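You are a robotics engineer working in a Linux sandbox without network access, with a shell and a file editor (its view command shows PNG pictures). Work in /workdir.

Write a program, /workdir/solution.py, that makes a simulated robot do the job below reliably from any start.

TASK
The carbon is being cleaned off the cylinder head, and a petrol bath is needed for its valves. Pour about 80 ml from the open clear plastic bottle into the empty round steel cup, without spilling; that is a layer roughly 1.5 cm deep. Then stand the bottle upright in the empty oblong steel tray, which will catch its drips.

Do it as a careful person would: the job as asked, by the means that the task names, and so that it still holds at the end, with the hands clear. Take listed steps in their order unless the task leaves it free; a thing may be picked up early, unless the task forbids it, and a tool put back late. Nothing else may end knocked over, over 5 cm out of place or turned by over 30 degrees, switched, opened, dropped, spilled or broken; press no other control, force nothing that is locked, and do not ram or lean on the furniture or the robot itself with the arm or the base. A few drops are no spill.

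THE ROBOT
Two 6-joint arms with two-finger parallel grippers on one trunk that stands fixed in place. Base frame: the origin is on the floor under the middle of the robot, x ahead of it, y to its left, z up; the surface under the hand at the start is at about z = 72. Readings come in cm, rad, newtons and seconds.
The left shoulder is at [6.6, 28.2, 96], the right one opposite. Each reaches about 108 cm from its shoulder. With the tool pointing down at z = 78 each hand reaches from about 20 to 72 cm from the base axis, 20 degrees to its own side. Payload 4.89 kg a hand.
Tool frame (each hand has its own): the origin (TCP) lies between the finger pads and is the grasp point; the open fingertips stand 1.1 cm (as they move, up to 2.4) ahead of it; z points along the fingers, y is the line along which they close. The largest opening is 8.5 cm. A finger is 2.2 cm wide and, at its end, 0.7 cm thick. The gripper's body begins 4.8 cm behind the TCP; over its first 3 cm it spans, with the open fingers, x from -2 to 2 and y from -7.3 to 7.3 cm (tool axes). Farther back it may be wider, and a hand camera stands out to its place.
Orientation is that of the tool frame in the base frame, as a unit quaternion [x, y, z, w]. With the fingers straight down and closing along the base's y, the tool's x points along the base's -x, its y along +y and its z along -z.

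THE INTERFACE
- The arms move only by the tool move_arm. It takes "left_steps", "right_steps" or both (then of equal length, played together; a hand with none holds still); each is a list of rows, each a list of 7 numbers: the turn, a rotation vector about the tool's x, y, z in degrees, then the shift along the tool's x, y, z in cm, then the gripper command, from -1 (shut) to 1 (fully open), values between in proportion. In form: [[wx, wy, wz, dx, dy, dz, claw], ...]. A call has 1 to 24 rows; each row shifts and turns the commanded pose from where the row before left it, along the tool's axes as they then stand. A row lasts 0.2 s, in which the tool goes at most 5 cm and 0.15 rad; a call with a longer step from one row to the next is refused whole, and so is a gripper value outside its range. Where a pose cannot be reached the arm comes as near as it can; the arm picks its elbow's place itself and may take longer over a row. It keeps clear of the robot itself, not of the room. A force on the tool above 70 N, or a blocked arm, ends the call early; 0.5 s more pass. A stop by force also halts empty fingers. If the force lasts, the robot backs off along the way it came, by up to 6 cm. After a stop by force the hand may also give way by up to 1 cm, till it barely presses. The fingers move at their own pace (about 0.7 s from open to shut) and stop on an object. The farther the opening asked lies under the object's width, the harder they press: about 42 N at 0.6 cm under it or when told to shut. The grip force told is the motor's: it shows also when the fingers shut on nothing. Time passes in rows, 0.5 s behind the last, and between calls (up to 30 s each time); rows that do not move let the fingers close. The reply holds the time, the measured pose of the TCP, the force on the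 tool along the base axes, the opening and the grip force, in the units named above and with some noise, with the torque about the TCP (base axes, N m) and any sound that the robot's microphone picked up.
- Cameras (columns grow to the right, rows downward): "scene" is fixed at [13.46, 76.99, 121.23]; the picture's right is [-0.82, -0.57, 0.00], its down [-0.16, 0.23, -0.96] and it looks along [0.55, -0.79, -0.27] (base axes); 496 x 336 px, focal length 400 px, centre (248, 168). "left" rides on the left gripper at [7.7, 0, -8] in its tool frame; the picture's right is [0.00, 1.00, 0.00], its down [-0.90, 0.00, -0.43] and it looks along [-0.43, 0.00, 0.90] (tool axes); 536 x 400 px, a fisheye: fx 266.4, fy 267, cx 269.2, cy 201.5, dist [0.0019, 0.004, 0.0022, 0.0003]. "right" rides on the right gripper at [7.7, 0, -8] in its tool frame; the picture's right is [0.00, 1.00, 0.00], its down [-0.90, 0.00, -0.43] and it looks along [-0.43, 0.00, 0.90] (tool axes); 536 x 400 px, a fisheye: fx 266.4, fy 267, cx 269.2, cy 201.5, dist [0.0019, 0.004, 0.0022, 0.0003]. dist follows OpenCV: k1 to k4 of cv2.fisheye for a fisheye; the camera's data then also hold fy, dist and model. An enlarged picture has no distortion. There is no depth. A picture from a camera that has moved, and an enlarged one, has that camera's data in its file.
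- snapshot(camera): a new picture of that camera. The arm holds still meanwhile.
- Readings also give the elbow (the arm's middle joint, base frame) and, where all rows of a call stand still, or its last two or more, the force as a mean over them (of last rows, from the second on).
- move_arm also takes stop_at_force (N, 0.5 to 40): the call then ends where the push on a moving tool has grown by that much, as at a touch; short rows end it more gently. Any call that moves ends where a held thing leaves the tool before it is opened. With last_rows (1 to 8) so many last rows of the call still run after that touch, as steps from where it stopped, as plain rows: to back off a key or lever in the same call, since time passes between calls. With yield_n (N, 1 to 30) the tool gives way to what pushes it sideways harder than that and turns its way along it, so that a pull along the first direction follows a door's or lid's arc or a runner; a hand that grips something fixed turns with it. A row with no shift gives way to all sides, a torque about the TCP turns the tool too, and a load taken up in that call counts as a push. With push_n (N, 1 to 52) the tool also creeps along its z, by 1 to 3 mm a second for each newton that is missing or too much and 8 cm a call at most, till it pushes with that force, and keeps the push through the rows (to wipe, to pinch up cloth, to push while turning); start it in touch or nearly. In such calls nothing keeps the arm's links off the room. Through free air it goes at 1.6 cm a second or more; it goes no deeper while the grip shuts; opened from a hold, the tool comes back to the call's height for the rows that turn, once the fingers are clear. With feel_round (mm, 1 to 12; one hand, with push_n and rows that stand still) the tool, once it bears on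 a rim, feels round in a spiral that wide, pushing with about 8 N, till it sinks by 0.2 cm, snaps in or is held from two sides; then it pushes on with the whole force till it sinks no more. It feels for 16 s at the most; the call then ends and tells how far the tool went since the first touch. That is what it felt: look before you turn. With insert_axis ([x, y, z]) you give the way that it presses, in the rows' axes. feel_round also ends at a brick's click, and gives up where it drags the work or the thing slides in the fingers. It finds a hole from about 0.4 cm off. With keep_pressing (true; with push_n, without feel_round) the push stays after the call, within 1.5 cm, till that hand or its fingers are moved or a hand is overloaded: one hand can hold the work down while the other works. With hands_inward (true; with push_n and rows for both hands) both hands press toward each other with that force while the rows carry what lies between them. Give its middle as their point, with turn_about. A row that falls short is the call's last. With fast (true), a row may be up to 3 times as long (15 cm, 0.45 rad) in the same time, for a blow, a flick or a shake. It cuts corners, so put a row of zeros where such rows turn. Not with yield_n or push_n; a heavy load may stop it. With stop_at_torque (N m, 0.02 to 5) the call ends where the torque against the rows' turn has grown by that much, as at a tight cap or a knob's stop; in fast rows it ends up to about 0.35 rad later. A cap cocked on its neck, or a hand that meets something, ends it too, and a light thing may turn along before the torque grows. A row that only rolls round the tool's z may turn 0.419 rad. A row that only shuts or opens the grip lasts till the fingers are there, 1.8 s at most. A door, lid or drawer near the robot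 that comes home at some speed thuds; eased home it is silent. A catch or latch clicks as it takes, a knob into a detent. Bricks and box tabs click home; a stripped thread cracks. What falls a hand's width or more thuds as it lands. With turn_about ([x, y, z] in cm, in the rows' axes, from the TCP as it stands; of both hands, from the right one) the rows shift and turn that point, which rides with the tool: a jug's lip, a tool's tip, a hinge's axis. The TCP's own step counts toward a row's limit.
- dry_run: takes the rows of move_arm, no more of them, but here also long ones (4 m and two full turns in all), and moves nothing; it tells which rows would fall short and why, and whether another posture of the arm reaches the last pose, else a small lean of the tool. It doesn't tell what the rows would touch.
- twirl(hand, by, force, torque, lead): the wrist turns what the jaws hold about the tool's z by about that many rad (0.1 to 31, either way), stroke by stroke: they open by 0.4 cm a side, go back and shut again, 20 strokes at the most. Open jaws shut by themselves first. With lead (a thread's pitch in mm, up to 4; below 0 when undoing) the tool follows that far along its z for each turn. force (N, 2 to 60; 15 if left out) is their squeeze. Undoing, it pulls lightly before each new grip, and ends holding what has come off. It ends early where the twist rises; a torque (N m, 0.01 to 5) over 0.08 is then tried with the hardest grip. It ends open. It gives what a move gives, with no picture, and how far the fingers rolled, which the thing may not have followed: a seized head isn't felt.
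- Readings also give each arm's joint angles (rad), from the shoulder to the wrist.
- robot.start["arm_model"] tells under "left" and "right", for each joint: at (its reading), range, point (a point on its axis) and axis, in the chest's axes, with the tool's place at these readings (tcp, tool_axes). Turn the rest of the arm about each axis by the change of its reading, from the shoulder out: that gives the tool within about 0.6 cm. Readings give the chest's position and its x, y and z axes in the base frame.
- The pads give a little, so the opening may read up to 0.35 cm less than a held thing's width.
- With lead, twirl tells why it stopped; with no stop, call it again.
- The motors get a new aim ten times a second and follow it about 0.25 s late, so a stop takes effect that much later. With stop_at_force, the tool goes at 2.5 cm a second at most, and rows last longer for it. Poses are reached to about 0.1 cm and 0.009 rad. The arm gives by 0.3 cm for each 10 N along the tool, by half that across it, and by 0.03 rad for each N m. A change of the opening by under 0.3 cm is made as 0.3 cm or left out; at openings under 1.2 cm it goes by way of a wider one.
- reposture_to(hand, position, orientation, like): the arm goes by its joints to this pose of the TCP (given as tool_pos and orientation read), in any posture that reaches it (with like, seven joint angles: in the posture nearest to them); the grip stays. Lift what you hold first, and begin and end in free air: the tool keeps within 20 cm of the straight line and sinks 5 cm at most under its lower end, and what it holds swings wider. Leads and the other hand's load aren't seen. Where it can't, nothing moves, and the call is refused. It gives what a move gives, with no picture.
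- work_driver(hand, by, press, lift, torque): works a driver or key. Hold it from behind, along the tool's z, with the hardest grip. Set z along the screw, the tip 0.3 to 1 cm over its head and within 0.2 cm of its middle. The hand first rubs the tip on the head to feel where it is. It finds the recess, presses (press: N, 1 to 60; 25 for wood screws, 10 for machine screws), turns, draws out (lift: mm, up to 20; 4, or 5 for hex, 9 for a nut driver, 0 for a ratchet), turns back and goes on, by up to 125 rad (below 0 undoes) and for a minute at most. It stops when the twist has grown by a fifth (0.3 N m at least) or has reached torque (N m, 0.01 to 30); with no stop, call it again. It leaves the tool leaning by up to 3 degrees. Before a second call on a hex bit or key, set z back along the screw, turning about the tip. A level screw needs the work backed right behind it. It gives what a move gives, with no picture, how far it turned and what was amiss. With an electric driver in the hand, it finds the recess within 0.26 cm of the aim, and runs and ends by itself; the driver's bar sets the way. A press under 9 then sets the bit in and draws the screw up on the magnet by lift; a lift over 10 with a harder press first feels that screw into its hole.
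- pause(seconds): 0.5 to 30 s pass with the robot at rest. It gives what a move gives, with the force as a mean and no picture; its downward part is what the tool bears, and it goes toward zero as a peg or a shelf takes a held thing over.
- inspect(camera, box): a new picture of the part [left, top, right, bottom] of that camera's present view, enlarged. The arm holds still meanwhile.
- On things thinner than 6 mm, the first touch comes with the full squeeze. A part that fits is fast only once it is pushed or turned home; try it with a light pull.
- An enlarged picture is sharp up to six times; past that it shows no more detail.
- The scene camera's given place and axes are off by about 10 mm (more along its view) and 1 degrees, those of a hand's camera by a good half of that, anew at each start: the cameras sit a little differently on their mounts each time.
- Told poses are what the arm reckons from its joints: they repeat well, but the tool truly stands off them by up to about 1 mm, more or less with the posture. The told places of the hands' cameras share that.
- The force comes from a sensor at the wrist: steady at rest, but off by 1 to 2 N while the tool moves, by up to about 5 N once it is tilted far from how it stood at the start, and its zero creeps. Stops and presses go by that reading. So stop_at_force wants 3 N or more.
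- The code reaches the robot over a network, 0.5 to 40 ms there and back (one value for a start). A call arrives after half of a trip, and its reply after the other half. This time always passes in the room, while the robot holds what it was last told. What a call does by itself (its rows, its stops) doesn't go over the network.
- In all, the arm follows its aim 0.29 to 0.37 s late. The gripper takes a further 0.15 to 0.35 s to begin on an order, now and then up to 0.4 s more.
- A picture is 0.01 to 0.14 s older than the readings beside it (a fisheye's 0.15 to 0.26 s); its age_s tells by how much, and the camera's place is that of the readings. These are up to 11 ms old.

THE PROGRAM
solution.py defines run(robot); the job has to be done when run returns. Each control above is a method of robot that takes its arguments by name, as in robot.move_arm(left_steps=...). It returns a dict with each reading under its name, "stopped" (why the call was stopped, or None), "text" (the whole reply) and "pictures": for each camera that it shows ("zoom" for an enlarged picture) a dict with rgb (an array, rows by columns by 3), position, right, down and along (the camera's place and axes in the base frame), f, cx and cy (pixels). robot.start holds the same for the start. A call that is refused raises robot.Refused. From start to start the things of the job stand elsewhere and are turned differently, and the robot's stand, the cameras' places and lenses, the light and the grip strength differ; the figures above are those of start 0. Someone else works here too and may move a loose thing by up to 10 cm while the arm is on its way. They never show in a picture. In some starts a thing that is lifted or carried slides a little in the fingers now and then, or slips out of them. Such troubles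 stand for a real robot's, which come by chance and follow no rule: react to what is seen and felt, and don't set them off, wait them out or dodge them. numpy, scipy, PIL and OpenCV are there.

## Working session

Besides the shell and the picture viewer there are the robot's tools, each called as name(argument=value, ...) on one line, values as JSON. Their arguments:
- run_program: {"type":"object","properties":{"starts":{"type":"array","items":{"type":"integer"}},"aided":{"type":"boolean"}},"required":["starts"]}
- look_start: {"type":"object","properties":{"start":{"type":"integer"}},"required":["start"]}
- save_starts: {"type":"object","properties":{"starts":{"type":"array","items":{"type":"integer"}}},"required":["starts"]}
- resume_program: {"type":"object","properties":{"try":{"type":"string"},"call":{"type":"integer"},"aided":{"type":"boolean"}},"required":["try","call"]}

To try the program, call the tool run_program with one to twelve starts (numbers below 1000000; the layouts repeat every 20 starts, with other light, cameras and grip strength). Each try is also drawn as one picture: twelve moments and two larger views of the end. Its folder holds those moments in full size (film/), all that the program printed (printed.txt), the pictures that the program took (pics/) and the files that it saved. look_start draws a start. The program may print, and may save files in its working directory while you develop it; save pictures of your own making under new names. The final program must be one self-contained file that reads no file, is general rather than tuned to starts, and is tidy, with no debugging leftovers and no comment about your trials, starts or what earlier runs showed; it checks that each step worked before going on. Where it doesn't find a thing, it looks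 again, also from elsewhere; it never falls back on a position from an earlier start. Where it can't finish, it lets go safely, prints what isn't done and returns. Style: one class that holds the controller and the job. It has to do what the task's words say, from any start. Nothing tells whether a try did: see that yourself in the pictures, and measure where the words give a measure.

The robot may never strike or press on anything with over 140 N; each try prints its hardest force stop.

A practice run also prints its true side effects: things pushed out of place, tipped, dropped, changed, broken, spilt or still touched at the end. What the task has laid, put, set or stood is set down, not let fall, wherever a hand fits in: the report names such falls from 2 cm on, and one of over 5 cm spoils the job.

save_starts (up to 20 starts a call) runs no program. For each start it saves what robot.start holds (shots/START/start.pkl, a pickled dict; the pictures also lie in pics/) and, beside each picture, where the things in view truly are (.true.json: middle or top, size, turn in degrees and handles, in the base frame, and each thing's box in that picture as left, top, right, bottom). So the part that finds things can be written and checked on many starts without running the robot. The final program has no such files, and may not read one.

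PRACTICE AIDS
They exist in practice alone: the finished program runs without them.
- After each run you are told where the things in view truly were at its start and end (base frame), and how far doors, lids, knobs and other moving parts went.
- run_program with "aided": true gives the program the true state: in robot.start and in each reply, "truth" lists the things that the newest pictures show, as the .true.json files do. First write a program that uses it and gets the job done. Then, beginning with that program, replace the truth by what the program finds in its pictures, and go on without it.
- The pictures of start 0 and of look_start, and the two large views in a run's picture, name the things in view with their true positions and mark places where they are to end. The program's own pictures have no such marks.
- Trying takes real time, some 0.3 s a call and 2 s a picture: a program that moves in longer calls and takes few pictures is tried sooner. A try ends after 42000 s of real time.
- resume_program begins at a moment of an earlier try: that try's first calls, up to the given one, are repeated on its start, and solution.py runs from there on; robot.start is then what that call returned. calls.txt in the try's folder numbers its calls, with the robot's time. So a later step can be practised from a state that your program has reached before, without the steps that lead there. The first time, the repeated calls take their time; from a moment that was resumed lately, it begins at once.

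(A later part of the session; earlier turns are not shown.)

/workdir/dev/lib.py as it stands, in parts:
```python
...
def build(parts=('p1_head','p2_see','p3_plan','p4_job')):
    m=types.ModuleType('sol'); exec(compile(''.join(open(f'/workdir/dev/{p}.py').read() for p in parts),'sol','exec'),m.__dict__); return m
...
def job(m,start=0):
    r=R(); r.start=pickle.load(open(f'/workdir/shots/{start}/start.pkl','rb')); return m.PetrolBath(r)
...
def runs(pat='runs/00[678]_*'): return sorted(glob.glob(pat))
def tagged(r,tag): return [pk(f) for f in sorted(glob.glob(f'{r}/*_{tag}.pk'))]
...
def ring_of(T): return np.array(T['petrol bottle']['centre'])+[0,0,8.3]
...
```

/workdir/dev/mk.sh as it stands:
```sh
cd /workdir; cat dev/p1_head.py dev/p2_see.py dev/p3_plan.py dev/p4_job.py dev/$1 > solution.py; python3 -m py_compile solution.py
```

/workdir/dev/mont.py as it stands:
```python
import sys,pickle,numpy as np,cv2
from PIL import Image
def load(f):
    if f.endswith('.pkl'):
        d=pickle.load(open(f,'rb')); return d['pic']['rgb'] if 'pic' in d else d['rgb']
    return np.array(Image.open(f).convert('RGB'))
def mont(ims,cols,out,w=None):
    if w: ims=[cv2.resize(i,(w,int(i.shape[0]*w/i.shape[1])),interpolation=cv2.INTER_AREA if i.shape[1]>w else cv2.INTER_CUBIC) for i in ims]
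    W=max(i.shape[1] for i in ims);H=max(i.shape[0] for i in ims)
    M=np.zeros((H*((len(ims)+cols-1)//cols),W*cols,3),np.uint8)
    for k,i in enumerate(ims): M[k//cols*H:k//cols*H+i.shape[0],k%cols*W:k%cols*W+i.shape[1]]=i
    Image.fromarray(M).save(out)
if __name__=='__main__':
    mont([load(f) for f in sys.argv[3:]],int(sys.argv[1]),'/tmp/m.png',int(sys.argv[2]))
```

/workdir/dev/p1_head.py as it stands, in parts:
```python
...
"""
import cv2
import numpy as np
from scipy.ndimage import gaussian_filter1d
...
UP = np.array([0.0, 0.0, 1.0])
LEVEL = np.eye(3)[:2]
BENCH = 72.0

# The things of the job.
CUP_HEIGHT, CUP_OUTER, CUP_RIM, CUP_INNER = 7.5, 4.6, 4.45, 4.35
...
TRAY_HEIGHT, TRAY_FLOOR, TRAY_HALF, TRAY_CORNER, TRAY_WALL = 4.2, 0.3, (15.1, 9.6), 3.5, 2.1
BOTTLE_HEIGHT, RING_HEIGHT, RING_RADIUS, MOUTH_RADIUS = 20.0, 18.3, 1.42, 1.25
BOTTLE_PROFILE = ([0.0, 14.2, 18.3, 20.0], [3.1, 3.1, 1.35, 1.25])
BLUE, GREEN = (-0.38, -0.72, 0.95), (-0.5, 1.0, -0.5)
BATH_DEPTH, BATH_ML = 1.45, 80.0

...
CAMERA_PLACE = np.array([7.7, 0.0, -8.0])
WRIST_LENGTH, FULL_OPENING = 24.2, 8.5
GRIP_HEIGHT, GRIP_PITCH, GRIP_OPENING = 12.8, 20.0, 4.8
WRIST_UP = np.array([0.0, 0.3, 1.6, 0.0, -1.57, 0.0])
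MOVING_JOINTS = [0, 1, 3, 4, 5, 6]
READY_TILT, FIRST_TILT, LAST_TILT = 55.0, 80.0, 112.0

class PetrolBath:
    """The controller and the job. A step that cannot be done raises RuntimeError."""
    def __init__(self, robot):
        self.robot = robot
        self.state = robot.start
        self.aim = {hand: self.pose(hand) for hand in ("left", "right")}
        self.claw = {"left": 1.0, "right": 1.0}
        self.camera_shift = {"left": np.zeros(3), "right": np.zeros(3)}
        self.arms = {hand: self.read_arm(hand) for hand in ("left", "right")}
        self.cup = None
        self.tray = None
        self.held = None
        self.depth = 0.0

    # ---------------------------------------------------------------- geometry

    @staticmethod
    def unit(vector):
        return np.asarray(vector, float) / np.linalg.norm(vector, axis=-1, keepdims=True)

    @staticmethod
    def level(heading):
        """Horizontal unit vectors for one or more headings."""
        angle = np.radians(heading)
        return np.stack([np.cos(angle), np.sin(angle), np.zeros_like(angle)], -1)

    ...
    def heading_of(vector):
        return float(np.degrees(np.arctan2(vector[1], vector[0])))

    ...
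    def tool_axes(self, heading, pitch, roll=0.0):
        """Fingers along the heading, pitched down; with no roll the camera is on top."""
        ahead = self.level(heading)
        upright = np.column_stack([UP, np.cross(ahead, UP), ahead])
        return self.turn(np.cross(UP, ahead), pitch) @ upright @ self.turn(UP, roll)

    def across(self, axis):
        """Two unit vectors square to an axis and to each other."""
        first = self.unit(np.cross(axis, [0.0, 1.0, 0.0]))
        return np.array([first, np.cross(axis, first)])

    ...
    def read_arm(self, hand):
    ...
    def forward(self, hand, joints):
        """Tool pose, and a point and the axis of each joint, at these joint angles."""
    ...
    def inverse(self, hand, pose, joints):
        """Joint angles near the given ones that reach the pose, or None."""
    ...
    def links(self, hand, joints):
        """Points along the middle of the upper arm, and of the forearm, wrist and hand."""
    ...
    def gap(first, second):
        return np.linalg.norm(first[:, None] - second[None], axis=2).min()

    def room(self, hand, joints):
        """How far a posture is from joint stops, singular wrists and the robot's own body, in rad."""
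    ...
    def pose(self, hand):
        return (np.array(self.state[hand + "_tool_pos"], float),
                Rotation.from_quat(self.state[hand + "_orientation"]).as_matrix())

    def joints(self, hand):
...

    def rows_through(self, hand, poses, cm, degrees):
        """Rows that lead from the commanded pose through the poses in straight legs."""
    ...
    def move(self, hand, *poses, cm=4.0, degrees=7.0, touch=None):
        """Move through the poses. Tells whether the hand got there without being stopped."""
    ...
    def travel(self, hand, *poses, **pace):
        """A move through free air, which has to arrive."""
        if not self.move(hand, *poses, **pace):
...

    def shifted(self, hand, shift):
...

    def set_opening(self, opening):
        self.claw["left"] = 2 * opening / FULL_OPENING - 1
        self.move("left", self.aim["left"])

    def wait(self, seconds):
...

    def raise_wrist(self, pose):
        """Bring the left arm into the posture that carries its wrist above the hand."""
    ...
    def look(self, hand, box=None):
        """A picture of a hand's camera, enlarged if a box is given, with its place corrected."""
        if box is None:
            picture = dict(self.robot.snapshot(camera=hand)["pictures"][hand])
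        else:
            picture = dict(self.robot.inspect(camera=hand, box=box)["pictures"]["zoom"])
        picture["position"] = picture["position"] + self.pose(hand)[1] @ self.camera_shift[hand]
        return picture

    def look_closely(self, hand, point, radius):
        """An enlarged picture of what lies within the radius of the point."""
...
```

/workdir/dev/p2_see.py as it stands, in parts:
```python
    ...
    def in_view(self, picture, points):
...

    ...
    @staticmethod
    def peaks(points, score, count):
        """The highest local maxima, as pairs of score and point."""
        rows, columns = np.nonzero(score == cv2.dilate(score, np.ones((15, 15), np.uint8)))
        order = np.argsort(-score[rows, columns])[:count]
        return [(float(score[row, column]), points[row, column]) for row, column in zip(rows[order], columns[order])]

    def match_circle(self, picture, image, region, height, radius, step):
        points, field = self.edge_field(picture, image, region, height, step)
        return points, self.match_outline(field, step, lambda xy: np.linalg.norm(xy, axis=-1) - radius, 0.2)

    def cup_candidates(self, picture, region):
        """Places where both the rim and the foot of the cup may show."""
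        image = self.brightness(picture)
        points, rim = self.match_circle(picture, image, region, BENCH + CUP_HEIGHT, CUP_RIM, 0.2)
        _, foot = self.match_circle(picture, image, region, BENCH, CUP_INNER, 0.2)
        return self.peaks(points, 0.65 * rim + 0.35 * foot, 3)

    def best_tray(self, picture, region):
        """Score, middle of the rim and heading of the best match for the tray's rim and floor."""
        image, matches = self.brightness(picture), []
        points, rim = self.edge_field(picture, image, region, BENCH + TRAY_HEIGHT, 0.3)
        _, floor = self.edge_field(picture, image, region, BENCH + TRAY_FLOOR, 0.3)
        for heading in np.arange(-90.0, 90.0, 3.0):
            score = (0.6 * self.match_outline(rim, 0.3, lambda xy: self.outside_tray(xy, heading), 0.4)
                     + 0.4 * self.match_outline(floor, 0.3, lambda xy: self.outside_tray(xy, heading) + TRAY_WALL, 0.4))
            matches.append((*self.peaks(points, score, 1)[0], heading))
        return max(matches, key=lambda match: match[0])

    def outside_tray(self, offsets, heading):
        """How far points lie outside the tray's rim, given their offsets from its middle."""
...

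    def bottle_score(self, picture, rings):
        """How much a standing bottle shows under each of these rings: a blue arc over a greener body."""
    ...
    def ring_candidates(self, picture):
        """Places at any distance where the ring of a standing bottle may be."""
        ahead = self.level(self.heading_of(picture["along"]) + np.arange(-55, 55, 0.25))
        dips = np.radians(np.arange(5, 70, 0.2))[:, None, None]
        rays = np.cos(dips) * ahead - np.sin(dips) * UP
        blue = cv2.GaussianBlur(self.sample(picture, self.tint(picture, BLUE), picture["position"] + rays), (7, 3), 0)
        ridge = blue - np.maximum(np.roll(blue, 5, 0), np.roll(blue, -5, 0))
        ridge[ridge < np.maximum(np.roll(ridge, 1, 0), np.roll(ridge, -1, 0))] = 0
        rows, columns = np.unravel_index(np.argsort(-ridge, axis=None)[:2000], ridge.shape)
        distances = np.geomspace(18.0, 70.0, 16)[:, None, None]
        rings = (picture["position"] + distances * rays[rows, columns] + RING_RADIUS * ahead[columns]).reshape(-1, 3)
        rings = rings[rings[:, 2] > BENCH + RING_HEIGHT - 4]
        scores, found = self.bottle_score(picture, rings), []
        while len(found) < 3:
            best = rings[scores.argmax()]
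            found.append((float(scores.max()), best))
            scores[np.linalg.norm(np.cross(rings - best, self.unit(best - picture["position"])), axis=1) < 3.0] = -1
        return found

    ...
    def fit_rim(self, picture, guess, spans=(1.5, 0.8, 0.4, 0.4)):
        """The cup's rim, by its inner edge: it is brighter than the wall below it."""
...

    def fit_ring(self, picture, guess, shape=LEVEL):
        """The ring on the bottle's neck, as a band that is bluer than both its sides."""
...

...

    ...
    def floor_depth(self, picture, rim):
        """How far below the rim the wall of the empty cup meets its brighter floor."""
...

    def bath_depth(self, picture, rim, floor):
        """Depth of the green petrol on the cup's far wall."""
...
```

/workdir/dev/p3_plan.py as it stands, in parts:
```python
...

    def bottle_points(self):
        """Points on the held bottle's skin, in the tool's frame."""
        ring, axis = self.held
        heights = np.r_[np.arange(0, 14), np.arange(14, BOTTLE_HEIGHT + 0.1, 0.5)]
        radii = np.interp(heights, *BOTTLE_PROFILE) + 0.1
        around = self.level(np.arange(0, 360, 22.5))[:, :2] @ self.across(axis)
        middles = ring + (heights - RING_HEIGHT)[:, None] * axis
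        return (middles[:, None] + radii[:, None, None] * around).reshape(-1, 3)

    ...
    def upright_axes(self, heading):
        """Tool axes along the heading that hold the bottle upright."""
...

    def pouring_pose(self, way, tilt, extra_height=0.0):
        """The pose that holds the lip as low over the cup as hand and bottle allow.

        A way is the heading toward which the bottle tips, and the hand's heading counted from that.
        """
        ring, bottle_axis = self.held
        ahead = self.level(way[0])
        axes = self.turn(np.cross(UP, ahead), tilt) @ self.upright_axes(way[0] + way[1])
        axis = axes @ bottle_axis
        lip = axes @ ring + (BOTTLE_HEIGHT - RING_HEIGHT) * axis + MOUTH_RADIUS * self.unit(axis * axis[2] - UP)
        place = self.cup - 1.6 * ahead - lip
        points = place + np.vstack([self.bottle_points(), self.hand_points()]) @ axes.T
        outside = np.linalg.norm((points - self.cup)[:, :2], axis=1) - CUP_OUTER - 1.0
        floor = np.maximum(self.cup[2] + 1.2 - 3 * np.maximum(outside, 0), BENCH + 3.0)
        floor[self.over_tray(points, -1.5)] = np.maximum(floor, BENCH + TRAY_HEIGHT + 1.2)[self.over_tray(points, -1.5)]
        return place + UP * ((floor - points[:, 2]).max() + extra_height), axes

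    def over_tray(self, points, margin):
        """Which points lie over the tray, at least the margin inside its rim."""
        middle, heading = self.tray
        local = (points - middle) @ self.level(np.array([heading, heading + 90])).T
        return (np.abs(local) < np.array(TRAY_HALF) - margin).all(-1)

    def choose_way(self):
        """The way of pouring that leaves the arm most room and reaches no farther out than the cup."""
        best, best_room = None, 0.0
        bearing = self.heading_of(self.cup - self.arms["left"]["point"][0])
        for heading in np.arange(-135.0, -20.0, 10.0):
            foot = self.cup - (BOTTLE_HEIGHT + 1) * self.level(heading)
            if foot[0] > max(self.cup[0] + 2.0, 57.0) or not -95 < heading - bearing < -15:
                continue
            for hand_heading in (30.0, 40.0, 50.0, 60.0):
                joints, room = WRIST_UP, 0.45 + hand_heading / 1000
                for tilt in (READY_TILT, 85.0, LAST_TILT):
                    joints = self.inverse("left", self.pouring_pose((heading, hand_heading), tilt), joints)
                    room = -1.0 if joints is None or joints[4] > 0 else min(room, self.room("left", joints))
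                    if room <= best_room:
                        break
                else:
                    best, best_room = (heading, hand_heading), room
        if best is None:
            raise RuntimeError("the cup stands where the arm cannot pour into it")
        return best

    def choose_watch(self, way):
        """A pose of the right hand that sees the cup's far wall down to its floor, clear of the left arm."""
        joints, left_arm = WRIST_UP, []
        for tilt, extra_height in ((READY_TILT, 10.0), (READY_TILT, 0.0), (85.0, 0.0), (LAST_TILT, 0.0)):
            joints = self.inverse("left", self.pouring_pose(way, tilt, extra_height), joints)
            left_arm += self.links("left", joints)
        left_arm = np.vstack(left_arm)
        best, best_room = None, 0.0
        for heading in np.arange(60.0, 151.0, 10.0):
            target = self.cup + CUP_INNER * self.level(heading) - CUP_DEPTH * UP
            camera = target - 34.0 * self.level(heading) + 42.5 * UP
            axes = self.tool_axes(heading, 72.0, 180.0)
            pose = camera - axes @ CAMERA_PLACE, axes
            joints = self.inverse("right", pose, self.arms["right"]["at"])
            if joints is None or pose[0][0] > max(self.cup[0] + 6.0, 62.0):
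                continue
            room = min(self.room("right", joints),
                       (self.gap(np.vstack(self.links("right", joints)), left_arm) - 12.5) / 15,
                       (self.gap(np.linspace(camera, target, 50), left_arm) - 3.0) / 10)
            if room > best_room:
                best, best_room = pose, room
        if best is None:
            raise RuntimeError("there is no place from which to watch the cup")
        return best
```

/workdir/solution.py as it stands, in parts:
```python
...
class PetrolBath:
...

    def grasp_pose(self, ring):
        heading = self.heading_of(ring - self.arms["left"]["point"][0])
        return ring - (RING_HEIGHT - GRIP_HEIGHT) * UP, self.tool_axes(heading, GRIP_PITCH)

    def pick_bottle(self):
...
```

```bash
cd /workdir; grep -h " w " runs/004_start*/printed.txt | sed 's/\[[^]]*\]//g' | head -30; sed -n 1,16p dev/e3.py | cut -c1-200; ls runs/004_start0 | head -30 | tr '\n' ' '
```

```text
 7.6   F   w 8.52 0.0 None 
 9.2   F   w 8.52 0.1 None 
6.2 11.6   F   w 6.24 0.1 None 
5.9 14.1   F   w 6.0 6.0 None 
5.6 16.3   F   w 5.81 13.1 None 
 18.2   F   w 5.81 13.1 None 
 21.5   F   w 5.81 12.5 None 
 23.7   F   w 5.81 12.2 None 
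 27.5   F   w 8.52 0.1 None 
 30.2   F   w 5.81 12.8 None 
70 35.5   F   w 5.76 8.3 None 
74 39.0   F   w 5.76 7.6 None 
77 42.1   F   w 5.83 11.5 None 
80 45.3   F   w 5.83 11.4 None 
82 48.0   F   w 5.83 10.8 None 
84 50.8   F   w 5.83 11.6 None 
86 53.6   F   w 5.83 11.1 None 
88 56.3   F   w 5.83 11.6 None 
90 59.1   F   w 5.83 11.9 None 
 61.4   F   w 5.83 11.8 None 
 63.6   F   w 5.83 11.4 None 
 71.7   F   w 5.81 10.4 None 
 73.7   F   w 5.81 10.5 None 
 75.7   F   w 5.81 10.6 stopped in row 7 (left hand): the force on the tool changed by as much as was asked; the commanded pose now lies on the row's line, as far along as the tool got 
 79.0   F   w 8.52 0.0 None 
 80.8   F   w 8.52 0.0 None 
 8.0   F   w 8.52 0.1 None 
 10.4   F   w 8.52 0.1 None 
6.2 12.9   F   w 6.24 0.1 None 
5.9 15.4   F   w 5.95 12.4 None 
def run(robot):
    b=B(robot)
    T={t['name']:t for t in robot.start['truth']}
    bot=np.array(T['petrol bottle']['centre']);cup=np.array(T['steel rinsing cup']['centre'])
    W={56.11:5.6,56.35:5.2,55.0:4.6,49.17:0}.get(robot.start['left_tool_pos'][0],5.6)
    r=b.go('right',[45,-25,120],tool_axes(0,90,180))
    al=20;R=tool_axes(-10,al)
    b.last=r=robot.reposture_to(hand='left',position=[70,26,116],orientation=quat(R),like=[0,.3,0,1.5,0,-1.57,0])
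    g=np.array([bot[0],bot[1],103.8])
    brief(b.go('left',g-R[:,2]*7,R))
    brief(b.go('left',g,R,cm=1.5))
    for w in [6.2,5.9,5.6,5.2,4.6,0]:
        if w>=W: b.grip('left',2*w/8.5-1); b.last=robot.pause(seconds=.6); brief(b.last,n=w)
    inhand(b)
    brief(b.go('left',g+[0,0,12],R,cm=2)); inhand(b)
    brief(b.go('left',[cup[0]-4,cup[1]+7,116],R,cm=3)); inhand(b)
calls.txt film film.png l70.pkl l74.pkl l77.pkl l80.pkl l82.pkl l84.pkl l86.pkl l88.pkl l90.pkl l99.pkl pics printed.txt r0.pkl r70.pkl r74.pkl r77.pkl r80.pkl r82.pkl r84.pkl r86.pkl r88.pkl r90.pkl r99.pkl solution.py 
```

```bash
cd /workdir; for d in runs/004_start6 runs/005_start0 runs/005_start6; do echo $d; grep -h " w " $d/printed.txt | sed 's/\[[^]]*\]//g' | head -14 | cut -c1-50 | tr '\n' '|'; echo; done
```

```text
runs/004_start6
 8.0   F   w 8.52 0.1 None | 10.4   F   w 8.52 0.1 None |6.2 12.9   F   w 6.24 0.1 None |5.9 15.4   F   w 5.95 12.4 None |5.6 18.0   F   w 5.84 9.5 None |5.2 20.9   F   w 5.68 19.8 None | 22.7   F   w 5.6 23.0 None | 25.8   F   w 5.6 22.5 None | 28.1   F   w 5.6 19.5 None | 31.3   F   w 8.52 0.1 None | 33.8   F   w 5.6 19.2 None |70 38.6   F   w 5.56 17.9 None |74 42.2   F   w 5.53 16.2 None |77 45.5   F   w 5.6 19.7 None |
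runs/005_start0
 9.2   F   w 8.52 0.1 None |4.6 11.8   F   w 5.52 33.6 None | 13.6   F   w 5.52 33.4 None | 17.1   F   w 5.52 33.3 None | 19.3   F   w 5.52 33.6 None | 23.6   F   w 8.52 0.0 None | 25.5   F   w 5.52 33.4 None |80 30.0   F   w 5.52 33.3 None |86 34.8   F   w 5.52 33.8 None |89 38.7   F   w 5.52 33.6 None |90 42.3   F   w 5.52 33.1 None |91 45.9   F   w 5.52 32.9 None |92 49.4   F   w 5.52 33.2 None |93 52.8   F   w 5.35 36.1 None |
runs/005_start6
 10.4   F   w 8.52 0.1 None |0 13.7   F   w 5.53 35.4 None | 15.5   F   w 5.53 34.5 None | 18.8   F   w 5.43 32.4 None | 21.0   F   w 5.43 32.4 None | 24.2   F   w 8.52 0.2 None | 26.2   F   w 5.43 32.3 None |80 30.7   F   w 5.43 33.2 None |86 35.5   F   w 5.43 32.6 None |89 39.5   F   w 5.43 33.1 None |90 43.1   F   w 5.43 32.4 None |91 46.8   F   w 5.43 32.5 None |92 50.4   F   w 5.43 32.4 None |93 54.1   F   w 5.43 32.6 None |
```

```bash
cd /workdir; cp dev/p4_job.py dev/p4_old.py; cat > dev/p4_job.py <<'E'

    # ----------------------------------------------------------------- finding

    def survey(self):
        """Pictures of the bench: from where the hands are, then from other places."""
        yield self.look("right")
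        yield self.look("left")
        for x, y, heading in ((42.0, -12.0, 0.0), (48.0, -8.0, 80.0), (55.0, -25.0, 30.0), (40.0, -35.0, 0.0)):
            self.move("right", ([x, y, 122.0], self.tool_axes(heading, 90.0, 180.0)))
            yield self.look("right")

    def find_cup(self):
        for picture in self.survey():
            score, place = self.best_cup(picture, WORK_AREA)
            if score > 0.55:
                return place
        raise RuntimeError("the cup is not to be seen")

    def find_tray(self):
        for picture in self.survey():
            score, middle, heading = self.best_tray(picture, WORK_AREA)
            if score > 0.45:
                return middle, heading
        raise RuntimeError("the tray is not to be seen")

    def sight_ring(self, picture):
        """The ring of the standing bottle, or None if the picture does not show it."""
        for guess in self.ring_candidates(picture):
            ring, share = self.fit_ring(picture, guess)
            if share > 0.65 and self.bottle_score(picture, ring[None])[0] > 0.6:
                return ring
        return None

    def find_bottle(self):
        """The ring of the standing bottle, looked for from where the left hand is, then from other places."""
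        views = ((62.0, 25.0, 120.0, -10.0, 20.0), (66.0, 15.0, 124.0, 0.0, 25.0),
                 (50.0, 15.0, 118.0, -50.0, 35.0), (48.0, 30.0, 118.0, 0.0, 45.0))
        for view in (None, *views):
            if view is not None:
                self.move("left", (np.array(view[:3]), self.tool_axes(*view[3:])))
            for guess in self.ring_candidates(self.look("left")):
                ring = self.sight_ring(self.look_closely("left", guess - 4 * UP, 9.0))
                if ring is not None:
                    return ring
        raise RuntimeError("no standing bottle is to be seen")

    def calibrate_on(self, ring):
        """Sight the ring with the hand turned three ways, which gives its place and the camera's true seat."""
        equations, sightings = [], []
        for yaw, roll in ((28.0, 60.0), (-6.0, -70.0), (0.0, 0.0)):
            axes = self.tool_axes(self.bearing(ring) + yaw, GRIP_PITCH, roll)
            self.travel("left", (ring - 13.0 * axes[:, 2], axes), degrees=8.0)
            seen = self.sight_ring(self.look_closely("left", ring - 3 * UP, 9.0))
            if seen is None:
                raise RuntimeError("the bottle is no longer where it stood")
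            equations.append(np.hstack([np.eye(3), -self.pose("left")[1]]))
            sightings.append(seen)
        equations, sightings = np.vstack(equations), np.concatenate(sightings)
        solution = np.linalg.lstsq(equations, sightings, rcond=None)[0]
        if np.abs(equations @ solution - sightings).max() > 0.35 or np.linalg.norm(solution[3:]) > 4.0:
            raise RuntimeError("the sightings of the bottle do not agree")
        self.camera_shift = solution[3:]
        return solution[:3]

    # ---------------------------------------------------------------- the grip

    def holding(self):
        return self.claw["left"] < 0 and self.state["left_grip_width"] > 1.5

    def grip_is_sound(self):
        """Whether the fingers are still on the bottle's body, with the bottle near the way it was taken."""
        ring, axis = self.held
        return ring @ axis > 3.3 and 0.0 < np.degrees(np.arctan2(-axis[2], axis[0])) < 45.0

    def check_hold(self):
        """Look at the ring of the held bottle and follow it. Tells whether the bottle sits as it did."""
        if not self.holding():
            raise RuntimeError("the bottle is not in the hand")
        picture, (place, axes), (ring, axis) = self.look("left"), self.pose("left"), self.held
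        squeezed = np.array([0.0, min(self.state["left_grip_width"] / BOTTLE_WIDTH, 1.0), 0.0])
        for slide, swing in product((0.0, 1.0, 2.0, 3.0), (0.0, 10.0, -10.0, 20.0, 30.0)):
            turn = self.turn([0.0, 1.0, 0.0], swing)
            guess = self.pinch + turn @ (ring - slide * axis - self.pinch)
            shape = np.array([np.cross([0.0, 1.0, 0.0], turn @ axis), squeezed]) @ axes.T
            seen, share = self.fit_ring(picture, place + axes @ guess, shape)
            seen = axes.T @ (seen - place)
            if share > 0.62 and abs(seen[1]) < 0.6:
                if np.linalg.norm(seen - ring) < 0.6:
                    return True
                seen[1] = 0.0
                self.held = seen, self.unit(seen - self.pinch) if seen @ axis > 2.5 else axis
                return False
        return True

    def pick_bottle(self, ring):
        if self.camera_shift is None:
            ring = self.calibrate_on(ring)
        place, axes = self.grasp_pose(ring)
        self.travel("left", (place - 9.0 * axes[:, 2], axes))
        seen = self.sight_ring(self.look("left"))
        if seen is None or np.linalg.norm(seen - ring) > 2.5:
            raise RuntimeError("the bottle is no longer where it stood")
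        ring = seen if np.linalg.norm(seen - ring) > 0.5 else ring
        place, axes = self.grasp_pose(ring)
        self.travel("left", (place - 8.0 * axes[:, 2], axes), (place, axes), cm=0.5, touch=6.0)
        seen, share = self.fit_ring(self.look("left"), ring)
        if share < 0.6 or np.linalg.norm(seen - ring) > 0.9:
            raise RuntimeError("the bottle is not between the fingers")
        ring, axis = axes.T @ (seen - place) * [1, 0, 1], axes.T @ UP
        self.held, self.pinch = (ring, axis), ring - (ring @ axis) * axis
        self.set_claw(-1.0)
        self.check_hold()
        heading = self.heading_of(axes[:, 2])
        lifted = place + 12.5 * UP - 1.5 * self.level(heading), self.tool_axes(heading, GRIP_PITCH - 12.0)
        self.travel("left", (place + 2.5 * UP, axes), lifted, cm=1.5)
        self.check_hold()

    def let_go(self):
        """Open the left hand and draw it back from whatever stands between its fingers."""
        self.set_claw(1.0)
        back = -11.0 * self.aim["left"][1][:, 2]
        self.move("left", self.shifted("left", back), self.shifted("left", 1.3 * back + 4.0 * UP), cm=1.5)

    def carry_home(self):
        """Bring the bottle upright to a free place high over the bench."""
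        place, axes = self.aim["left"]
        upright = self.upright_axes(-15.0)
        self.travel("left", (place + max(CARRY_PLACE[2] - 8.0 - place[2], 0.0) * UP, axes), (CARRY_PLACE, upright),
                    cm=3.0, degrees=5.0)
        self.check_hold()

    # ---------------------------------------------------------------- the pour

    def line_up(self):
        """Bring the bottle over the cup and the right hand's camera to its watch. Returns the way of pouring."""
        self.cup = self.find_cup()
        for _ in range(4):
            planned, way = self.cup, self.choose_way()
            self.travel("right", self.choose_watch(way))
            self.travel("left", self.pouring_pose(way, READY_TILT, READY_HEIGHT), cm=2.5, degrees=5.0)
            steady = self.check_hold()
            score, place = self.best_cup(self.look("left"), (planned[:2] - 17, planned[:2] + 17))
            if score < 0.5:
                raise RuntimeError("the cup is no longer where it stood")
            self.cup = place
            if steady and np.linalg.norm(place - planned) < 1.5:
                return way
        raise RuntimeError("the bottle did not come to rest over the cup")

    def set_gauge(self):
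        """Find the cup's rim, and its floor while that is still dry, in the right hand's enlarged picture."""
        picture = self.look_closely("right", self.cup - 2 * UP, 8.0)
        rim, share = self.fit_rim(picture, self.best_cup(picture, (self.cup[:2] - 8, self.cup[:2] + 8))[1])
        if share < 0.55 or np.linalg.norm(rim - self.cup) > 5.0:
            raise RuntimeError("the cup's rim does not show")
        self.rim = rim
        if self.floor is None:
            self.floor = self.floor_depth(picture, rim)

    def read_gauge(self):
        picture = self.look_closely("right", self.rim - 2 * UP, 7.0)
        rim, share = self.fit_rim(picture, self.rim, (0.4, 0.4))
        if share < 0.35 or np.linalg.norm(np.cross(rim - self.rim, picture["along"])) > 0.4:
            raise RuntimeError("the cup has moved")
        return self.bath_depth(picture, self.rim, self.floor)

    def tip(self, way, tilt):
        """Tip the bottle little by little, from this tilt on, till the bath is nearly full. Returns the last tilt."""
        readings, trend = [self.depth] * 2, [(self.state["clock"], self.depth)]
        self.travel("left", self.pouring_pose(way, FIRST_TILT), self.pouring_pose(way, tilt), cm=1.0, degrees=2.5)
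        for _ in range(70):
            readings.append(self.read_gauge())
            depth = self.depth = float(np.median(readings[-3:]))
            trend.append((self.state["clock"], depth))
            then, earlier = trend[-4:][0]
            rate = max(depth - earlier, 0.0) / max(self.state["clock"] - then, 1.0)
            if depth + 1.5 * max(rate, 0.04) > BATH_DEPTH or not self.check_hold():
                break
            if max(readings[-2:]) < 0.1:
                step = 3.0 if tilt < 88.0 else 1.0
            else:
                step = 0.0 if rate > 0.07 else 0.35 if rate > 0.03 or depth > BATH_DEPTH - 0.4 else 0.7
            tilt = min(tilt + step, LAST_TILT)
            self.travel("left", self.pouring_pose(way, tilt), cm=1.0, degrees=3.1)
        return tilt

    def pour(self):
        way = self.line_up()
        self.set_gauge()
        self.travel("left", self.pouring_pose(way, READY_TILT + 10), self.pouring_pose(way, 72.0), cm=1.2, degrees=2.5)
        try:
            tilt = FIRST_TILT
            for _ in range(6):
                self.check_hold()
                if not self.grip_is_sound():
                    raise RuntimeError("the bottle has slid in the fingers")
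                held, tilt = self.held, self.tip(way, tilt)
                self.travel("left", self.pouring_pose(way, FIRST_TILT), cm=1.5, degrees=6.0)
                self.wait(3.0)
                self.depth = self.read_gauge()
                if self.bath_is_full():
                    return
                if tilt >= LAST_TILT:
                    break
                tilt = max(tilt - (0.0 if held is self.held else 5.0), FIRST_TILT)
            raise RuntimeError("no more petrol comes from the bottle")
        finally:
            self.move("left", self.pouring_pose(way, FIRST_TILT), self.pouring_pose(way, READY_TILT + 10),
                      self.pouring_pose(way, READY_TILT, READY_HEIGHT), cm=2.0, degrees=5.0)

    def bath_is_full(self):
        return self.depth > BATH_DEPTH - 0.11

    # ---------------------------------------------------------------- the tray

    def stands_in_tray(self, foot):
        middle, heading = self.tray
        return self.outside_tray(foot - middle, heading) < -TRAY_WALL - 2.0 and abs(foot[2] - BENCH - TRAY_FLOOR) < 1.2

    def held_foot(self):
        place, axes = self.pose("left")
        return place + axes @ (self.held[0] - RING_HEIGHT * self.held[1])

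    def standing_pose(self, height):
        """The pose that holds the bottle upright at this height over the middle of the tray's floor."""
        middle = self.tray[0]
        axes = self.upright_axes(self.bearing(middle) + 10.0)
        foot = middle + (TRAY_FLOOR - TRAY_HEIGHT + height) * UP
        return foot - axes @ (self.held[0] - RING_HEIGHT * self.held[1]), axes

    def stand_in_tray(self):
        self.move("right", ([42.0, self.tray[0][1] - 28.0, 120.0], self.tool_axes(0.0, 90.0, 180.0)))
        self.check_hold()
        self.tray = self.find_tray()
        self.travel("left", self.standing_pose(16.0), cm=3.0, degrees=5.0)
        self.check_hold()
        self.tray = self.find_tray()
        self.travel("left", self.standing_pose(12.0), self.standing_pose(6.0), cm=1.5, degrees=3.0)
        self.check_hold()
        self.travel("left", self.standing_pose(1.5), cm=0.5, touch=8.0)
        for _ in range(3):
            touched = not self.move("left", self.standing_pose(-1.2), cm=0.2, touch=3.5)
            if touched and self.held_foot()[2] < BENCH + TRAY_FLOOR + 0.7:
                break
        self.check_hold()
        self.tray = self.find_tray()
        if not self.stands_in_tray(self.held_foot()):
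            raise RuntimeError("the bottle did not come down on the tray's floor")
        self.let_go()

    # ----------------------------------------------------------------- the job

    def advance(self, may_pour):
        """Take the job on from where it stands. Tells whether nothing is left to try."""
        if self.tray is None:
            self.cup, self.tray = self.find_cup(), self.find_tray()
        if self.joints("left")[4] > 0:
            self.move("right", ([42.0, -25.0, 122.0], self.tool_axes(0.0, 90.0, 180.0)))
            self.raise_wrist((np.array([62.0, 25.0, 120.0]), self.tool_axes(-10.0, GRIP_PITCH)))
        wants_petrol = may_pour and not self.bath_is_full()
        if not self.holding():
            if self.claw["left"] < 0 or self.near_bottle:
                self.let_go()
            self.near_bottle = False
            ring = self.find_bottle()
            self.in_tray = self.stands_in_tray(ring - RING_HEIGHT * UP)
            if self.in_tray and not wants_petrol:
                return True
            self.in_tray, self.near_bottle = False, True
            self.pick_bottle(ring)
            self.near_bottle = False
        self.carry_home()
        if wants_petrol and self.grip_is_sound():
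            self.pour()
        self.stand_in_tray()
        return False

    def run(self):
        for attempt in range(ATTEMPTS):
            try:
                if self.advance(may_pour=attempt < ATTEMPTS - 3):
                    break
            except (RuntimeError, self.robot.Refused) as trouble:
                print(f"Trouble: {trouble}.")
        self.finish()

    def finish(self):
        """Leave the hands empty and clear, and tell how the job stands."""
        try:
            if self.holding():
                self.carry_home()
                self.move("left", self.shifted("left", (BENCH - 1.0 - self.held_foot()[2]) * UP), cm=0.4, touch=4.0)
            if self.claw["left"] < 0 or self.near_bottle:
                self.let_go()
            self.move("left", self.shifted("left", max(112.0 - self.aim["left"][0][2], 0.0) * UP))
        except (RuntimeError, self.robot.Refused) as trouble:
            print(f"Trouble: {trouble}.")
        print(f"The cup holds about {self.depth / BATH_DEPTH * BATH_ML:.0f} ml, {self.depth:.2f} cm deep.")
        if not self.bath_is_full():
            print("Not done: the petrol bath is not poured in full.")
        print("The bottle stands in the tray." if self.in_tray else "Not done: the bottle does not stand in the tray.")


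def run(robot):
    PetrolBath(robot).run()
E
python3 - <<'E'
s=open('dev/p1_head.py').read()
s=s.replace("import cv2\n","from itertools import product\n\nimport cv2\n")
s=s.replace("BENCH = 72.0\n","BENCH = 72.0\nWORK_AREA = ((18.0, -55.0), (82.0, 55.0))\n")
s=s.replace("BOTTLE_HEIGHT, RING_HEIGHT, RING_RADIUS, MOUTH_RADIUS = 20.0, 18.3,","BOTTLE_HEIGHT, BOTTLE_WIDTH, RING_HEIGHT, RING_RADIUS, MOUTH_RADIUS = 20.0, 6.25, 18.3,")
s=s.replace("BATH_DEPTH, BATH_ML = 1.45","BATH_DEPTH, BATH_ML = 1.45")
s=s.replace("WRIST_LENGTH, FULL_OPENING = 24.2, 8.5\nGRIP_HEIGHT, GRIP_PITCH, GRIP_OPENING = 12.8, 20.0, 4.8","WRIST_LENGTH = 24.2\nGRIP_HEIGHT, GRIP_PITCH = 13.0, 20.0")
s=s.replace("READY_TILT, FIRST_TILT, LAST_TILT = 55.0, 80.0, 112.0","CARRY_PLACE = np.array([55.0, 32.0, 116.5])\nREADY_HEIGHT, READY_TILT, FIRST_TILT, LAST_TILT = 10.0, 55.0, 80.0, 112.0\nATTEMPTS = 10")
a=s.index("        self.camera_shift = {"); b=s.index("    # ---------------------------------------------------------------- geometry")
s=s[:a]+'''        self.arms = {hand: self.read_arm(hand) for hand in ("left", "right")}
        self.camera_shift = None    # the left camera's true seat less its told one, in the tool's frame
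        self.cup = None             # the middle of its rim
        self.tray = None            # the middle of its rim, and its heading
        self.held = None            # the bottle's ring and axis, in the tool's frame
        self.pinch = None           # the point of that axis between the pads
        self.rim = None             # the cup's rim as the right camera sees it
        self.floor = None           # the cup's floor, below that rim
        self.depth = 0.0            # of the petrol in the cup
        self.near_bottle = False
        self.in_tray = False

'''+s[b:]
s=s.replace('''    def set_opening(self, opening):
        self.claw["left"] = 2 * opening / FULL_OPENING - 1
        self.move("left", self.aim["left"])
''','''    def set_claw(self, claw):
        self.claw["left"] = claw
        if not self.move("left", self.aim["left"]):
            self.move("left", self.aim["left"])
''')
s=s.replace('''        picture["position"] = picture["position"] + self.pose(hand)[1] @ self.camera_shift[hand]
''','''        if hand == "left" and self.camera_shift is not None:
            picture["position"] = picture["position"] + self.pose(hand)[1] @ self.camera_shift
''')
s=s.replace('''    def across(self, axis):''','''    def bearing(self, point):
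        """The heading from the left shoulder to a point."""
        return self.heading_of(point - self.arms["left"]["point"][0])

    def across(self, axis):''')
open('dev/p1_head.py','w').write(s)
s=open('dev/p2_see.py').read()
s=s.replace('''    def cup_candidates(self, picture, region):
        """Places where both the rim and the foot of the cup may show."""''','''    def best_cup(self, picture, region):
        """Score and middle of the rim of the best match for the cup's rim and foot."""''')
s=s.replace("return self.peaks(points, 0.65 * rim + 0.35 * foot, 3)","return self.peak(points, 0.65 * rim + 0.35 * foot)")
s=s.replace("*self.peaks(points, score, 1)[0]","*self.peak(points, score)")
a=s.index("    def peaks("); b=s.index("    def match_circle")
s=s[:a]+'''    def peak(points, score):
        return float(score.max()), points[np.unravel_index(score.argmax(), score.shape)]

'''+s[b:]
s=s.replace("np.geomspace(18.0, 70.0, 16)","np.geomspace(11.0, 70.0, 24)").replace("[:2000], ridge.shape)","[:1300], ridge.shape)")
s=s.replace("""        ridge[ridge < np.maximum(np.roll(ridge, 1, 0), np.roll(ridge, -1, 0))] = 0
""","""        ridge *= ridge >= np.maximum(np.roll(ridge, 1, 0), np.roll(ridge, -1, 0))
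        ridge *= self.in_view(picture, picture["position"] + rays)
""")
s=s.replace("""        while len(found) < 3:
            best = rings[scores.argmax()]
            found.append((float(scores.max()), best))
""","""        while len(found) < 3 and scores.max() > 0.5:
            best = rings[scores.argmax()]
            found.append(best)
""")
s=s.replace("""        rings = rings[rings[:, 2] > BENCH + RING_HEIGHT - 4]
        scores, found = self.bottle_score(picture, rings), []""","""        scores, found = self.bottle_score(picture, rings) * (rings[:, 2] > BENCH + RING_HEIGHT - 4), []""")
open('dev/p2_see.py','w').write(s)
s=open('dev/p3_plan.py').read()
s=s.replace('''    def bottle_points(self):''','''    def grasp_pose(self, ring):
        return ring - (RING_HEIGHT - GRIP_HEIGHT) * UP, self.tool_axes(self.bearing(ring), GRIP_PITCH)

    def bottle_points(self):''')
s=s.replace('''        floor[self.over_tray(points, -1.5)] = np.maximum(floor, BENCH + TRAY_HEIGHT + 1.2)[self.over_tray(points, -1.5)]
''','''        over_tray = self.outside_tray(points - self.tray[0], self.tray[1]) < 2.5
        floor[over_tray] = np.maximum(floor[over_tray], BENCH + TRAY_HEIGHT + 1.2)
''')
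a=s.index("    def over_tray"); b=s.index("    def choose_way"); s=s[:a]+s[b:]
s=s.replace('''        bearing = self.heading_of(self.cup - self.arms["left"]["point"][0])
''','').replace("heading - bearing <","heading - self.bearing(self.cup) <").replace("(READY_TILT, 10.0)","(READY_TILT, READY_HEIGHT)")
open('dev/p3_plan.py','w').write(s)
E
cat > /tmp/b.py <<'E'
import sys,time,re; sys.path.insert(0,'/workdir/dev')
from lib import *
m=build(); j=job(m)
for r in runs('runs/00[68]_*'):
    out=[]
    for d in tagged(r,'far')+tagged(r,'farz')+tagged(r,'roll')+tagged(r,'stay')[:1]+tagged(r,'x')[-1:]:
        p=d['pic']; c=ring_of(d['truth']); C=j.ring_candidates(p); 
        if not C: out.append('NONE'); continue
        q,sh=j.fit_ring(p,C[0]); s=f"{np.linalg.norm(q-c):.1f} {sh:.2f} {j.bottle_score(p,q[None])[0]:.2f}"
        f=[(min(sh_/.65,j.bottle_score(p,q_[None])[0]/.6)) for q_,sh_ in (j.fit_ring(p,g) for g in C[1:]) if np.linalg.norm(q_-q)>1]
        out.append(s+(f" f{max(f):.1f}" if f else '     '))
    print(r[-2:],'|'.join(out))
E
python3 /tmp/b.py
```

```text
14 1.1 0.86 0.83 f1.0|1.6 0.96 0.85 f-0.2|1.0 0.90 0.90 f0.8|1.0 0.97 0.77 f0.2|1.1 0.99 0.84 f-0.1|0.8 1.00 0.85 f0.3|1.4 0.86 0.93 f0.5
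t3 2.0 0.93 0.78 f0.7|1.6 0.93 0.81     |1.1 0.93 0.90 f0.5|1.3 1.00 0.72 f0.3|1.1 0.97 0.83     |1.3 1.00 0.93 f0.5|0.9 0.64 0.95 f-0.2
25 1.1 0.81 0.92 f0.6|0.8 0.99 0.95     |0.7 0.93 0.91 f0.5|0.7 0.99 0.80     |0.8 0.97 0.94     |0.6 0.94 0.94 f0.5|1.0 0.79 0.92 f-0.2
27 1.3 0.93 0.84 f0.8|0.7 1.00 0.89     |1.0 0.90 0.88 f0.3|0.7 0.99 0.76 f-0.5|0.9 0.99 0.92 f0.6|0.7 0.99 0.93 f0.7|0.9 0.65 0.90 f0.3
28 2.6 0.85 0.86 f0.8|0.7 0.99 0.95     |0.6 0.93 0.93 f0.7|0.5 0.99 0.95     |0.5 0.96 0.95     |0.8 0.93 0.95 f0.5|0.6 0.69 0.98 f0.8
29 0.8 0.76 0.87 f0.7|0.5 0.92 0.95 f0.7|0.6 0.97 0.93 f0.4|0.6 1.00 0.95     |0.6 0.96 0.84     |0.9 0.96 0.92     |0.6 0.71 0.98 f0.3
30 1.4 0.69 0.79 f0.9|0.9 0.83 0.87 f0.1|0.5 0.92 0.91 f0.6|0.8 1.00 0.79 f-0.0|0.5 0.97 0.83 f0.5|0.6 0.88 0.92 f0.5|3.8 0.43 0.47 f0.6
31 1.9 0.94 0.81 f1.0|0.8 0.94 0.83 f0.5|0.7 0.96 0.87 f0.3|0.5 1.00 0.91 f0.3|0.5 0.94 0.93 f0.7|0.7 0.94 0.90 f0.2|0.5 0.67 0.84 f-0.0
32 2.0 0.88 0.88 f0.9|0.6 0.97 0.94     |0.5 0.90 0.91     |0.2 1.00 0.92     |0.3 0.94 0.80 f0.4|0.2 0.94 0.92 f0.3|0.6 0.72 0.92 f0.7
33 2.9 0.93 0.87 f0.8|1.0 1.00 0.95 f0.5|0.8 0.97 0.94 f0.6|0.7 1.00 0.84     |0.7 0.96 0.95     |0.9 1.00 0.93 f0.4|0.6 0.69 0.97 f0.6
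35 1.5 0.99 0.80 f0.8|0.7 0.96 0.85     |0.9 0.96 0.93 f0.8|1.0 1.00 0.94     |0.8 0.96 0.86 f0.3|0.9 0.97 0.92 f0.4|0.7 0.83 0.98 f0.7
36 5.2 0.76 0.84 f0.9|2.6 1.00 0.91     |2.3 0.89 0.94 f0.3|2.3 0.99 0.93     |2.3 0.96 0.95 f0.6|2.4 0.85 0.92 f0.6|2.0 0.69 0.97 f0.8
37 2.0 0.93 0.89 f0.9|0.8 1.00 0.95     |0.6 0.92 0.93 f0.6|0.6 0.99 0.86     |0.5 0.96 0.90 f0.3|0.7 0.96 0.93 f0.1|0.2 0.78 0.96 f-0.1
38 1.5 0.88 0.79 f0.7|0.7 0.94 0.85 f0.2|0.6 0.96 0.96 f0.7|0.5 1.00 0.86     |0.4 0.97 0.83     |0.7 0.96 0.92     |0.5 0.69 0.95 f0.8
```

```bash
cd /workdir; python3 - <<'E'
s=open('dev/p4_job.py').read()
s=s.replace('self.shifted("left", 1.3 * back + 4.0 * UP), cm=1.5)','self.shifted("left", back + 9.0 * UP), cm=1.5)')
open('dev/p4_job.py','w').write(s)
E
cat > dev/paths.py <<'E'
import sys,time; sys.path.insert(0,'/workdir/dev')
from lib import *
m=build(); UP=m.UP
class Sim(m.PetrolBath):
    def setup(s):
        s.q={h:s.arms[h]['at'].copy() for h in('left','right')}; s.log=[]
        s.q['left']=s.inverse('left',(np.array([62.,25,120]),s.tool_axes(-10.,20.)),m.WRIST_UP); s.aim['left']=s.forward('left',s.q['left'])[:2]
    def go(s,name,hand,*poses):
        worst=9;gap=99;low=999
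        P,R=s.aim[hand]
        for row in s.rows_through(hand,poses,3,6):
            P=P+R@row[3:6]; R=R@Rotation.from_rotvec(row[:3],degrees=True).as_matrix()
            q=s.inverse(hand,(P,R),s.q[hand])
            if q is None: worst=-9; break
            s.q[hand]=q; worst=min(worst,s.room(hand,q))
            L=np.vstack(s.links('left',s.q['left'])); Rr=np.vstack(s.links('right',s.q['right'])); gap=min(gap,s.gap(L,Rr))
            if s.held is not None:
                p,a=s.forward('left',s.q['left'])[:2]; B=p+s.bottle_points()[::5]@a.T; gap=min(gap,s.gap(B,Rr)+5)
        s.aim[hand]=(np.array(poses[-1][0],float),poses[-1][1])
        if worst<0.03 or gap<12: s.log.append(f"{name}:{worst:.2f}/{gap:.0f}")
def mk():
    r=R(); r.start=pickle.load(open('/workdir/shots/0/start.pkl','rb')); s=Sim(r); s.setup(); s.go('park','right',([42.,-25,122],s.tool_axes(0.,90.,180.))); return s
if 'b' in sys.argv[1]:
  s=mk()
  for v in ((66.0, 15.0, 124.0, 0.0, 25.0),(50.0, 15.0, 118.0, -50.0, 35.0), (48.0, 30.0, 118.0, 0.0, 45.0)): s.go(str(v),'left',(np.array(v[:3]),s.tool_axes(*v[3:])))
  print('views',s.log)
  for ring in ([96.6,11.1],[96.6,21.1],[91.6,11.1],[91.6,21.1],[98,12],[85,0],[75,20]):
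    s=mk(); ring=np.array([*ring,109.3])
    for yaw,roll in((28.,60.),(-6.,-70.),(0.,0.)):
        a=s.tool_axes(s.bearing(ring)+yaw,20.,roll); s.go(f'cal{yaw}','left',(ring-13*a[:,2],a))
    p,a=s.grasp_pose(ring); s.go('grasp','left',(p-9*a[:,2],a),(p,a)); h=s.bearing(ring)
    s.go('lift','left',(p+2.5*UP,a),(p+12.5*UP-1.5*s.level(h),s.tool_axes(h,8.)))
    s.go('home','left',(m.CARRY_PLACE,s.tool_axes(-15.,20.))); print(ring,s.log)
if 'c' in sys.argv[1]:
 for pv in (20,32):
  for y in (38,30,20,10,0,-6):
    for x in (26,32,40,50,60,67):
        s=mk(); ax=np.array([np.cos(np.radians(pv)),0,-np.sin(np.radians(pv))]); s.held=(5.3*ax,ax); s.cup=np.array([x,y,79.5]); s.tray=(np.array([48,-21,76.2]),0.)
        s.go('home','left',(m.CARRY_PLACE,s.upright_axes(-15.)))
        try: w=s.choose_way(); s.go('watch','right',s.choose_watch(w))
        except RuntimeError as e: print(pv,x,y,e); continue
        s.go('ready','left',s.pouring_pose(w,55,10)); s.go('pour','left',*[s.pouring_pose(w,t) for t in(65,72,80,90,100,112,80,65)],s.pouring_pose(w,55,10))
        s.go('away','right',([42.,s.tray[0][1]-28,120],s.tool_axes(0.,90.,180.))); s.go('over','left',s.standing_pose(16.)); s.go('down','left',s.standing_pose(-1.))
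        if s.log: print(pv,x,y,w,s.log)
if 't' in sys.argv[1]:
  for y in (-31,-21,-11,-1):
    for x in (36,46,56):
        s=mk(); ax=np.array([.94,0,-.342]); s.held=(5.3*ax,ax); s.tray=(np.array([x,y,76.2]),0.)
        s.go('home','left',(m.CARRY_PLACE,s.upright_axes(-15.)))
        s.go('away','right',([42.,s.tray[0][1]-28,120],s.tool_axes(0.,90.,180.))); s.go('over','left',s.standing_pose(16.)); s.go('down','left',s.standing_pose(-1.))
        s.held=None; b=-11*s.aim['left'][1][:,2]; s.go('back','left',s.shifted('left',b),s.shifted('left',b+9*UP)); s.go('up','left',s.shifted('left',(112-s.aim['left'][0][2])*UP))
        print(x,y,s.log)
E
python3 dev/paths.py bct
```

```text
views []
[ 96.6  11.1 109.3] []
[ 96.6  21.1 109.3] []
[ 91.6  11.1 109.3] []
[ 91.6  21.1 109.3] []
[ 98.   12.  109.3] ['lift:0.00/48']
[ 85.    0.  109.3] []
[ 75.   20.  109.3] []
20 26 38 the cup stands where the arm cannot pour into it
20 32 38 (np.float64(-35.0), 60.0) ['watch:0.06/7', 'ready:0.19/6', 'pour:0.02/14']
20 40 38 (np.float64(-95.0), 30.0) ['watch:0.51/11', 'ready:0.23/11']
20 26 30 the cup stands where the arm cannot pour into it
20 26 20 the cup stands where the arm cannot pour into it
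20 26 0 (np.float64(-105.0), 30.0) ['pour:0.00/17']
20 26 -6 (np.float64(-105.0), 30.0) ['pour:0.00/16']
32 26 38 the cup stands where the arm cannot pour into it
32 32 38 there is no place from which to watch the cup
32 40 38 (np.float64(-95.0), 30.0) ['watch:0.51/11', 'ready:0.29/11']
32 26 30 the cup stands where the arm cannot pour into it
32 26 10 (np.float64(-95.0), 40.0) ['pour:0.01/19']
32 60 10 there is no place from which to watch the cup
32 67 10 there is no place from which to watch the cup
32 26 0 the cup stands where the arm cannot pour into it
32 26 -6 the cup stands where the arm cannot pour into it
32 60 -6 the cup stands where the arm cannot pour into it
32 67 -6 the cup stands where the arm cannot pour into it
36 -31 []
46 -31 []
56 -31 []
36 -21 []
46 -21 []
56 -21 []
36 -11 []
46 -11 []
56 -11 []
36 -1 []
46 -1 []
56 -1 []
```

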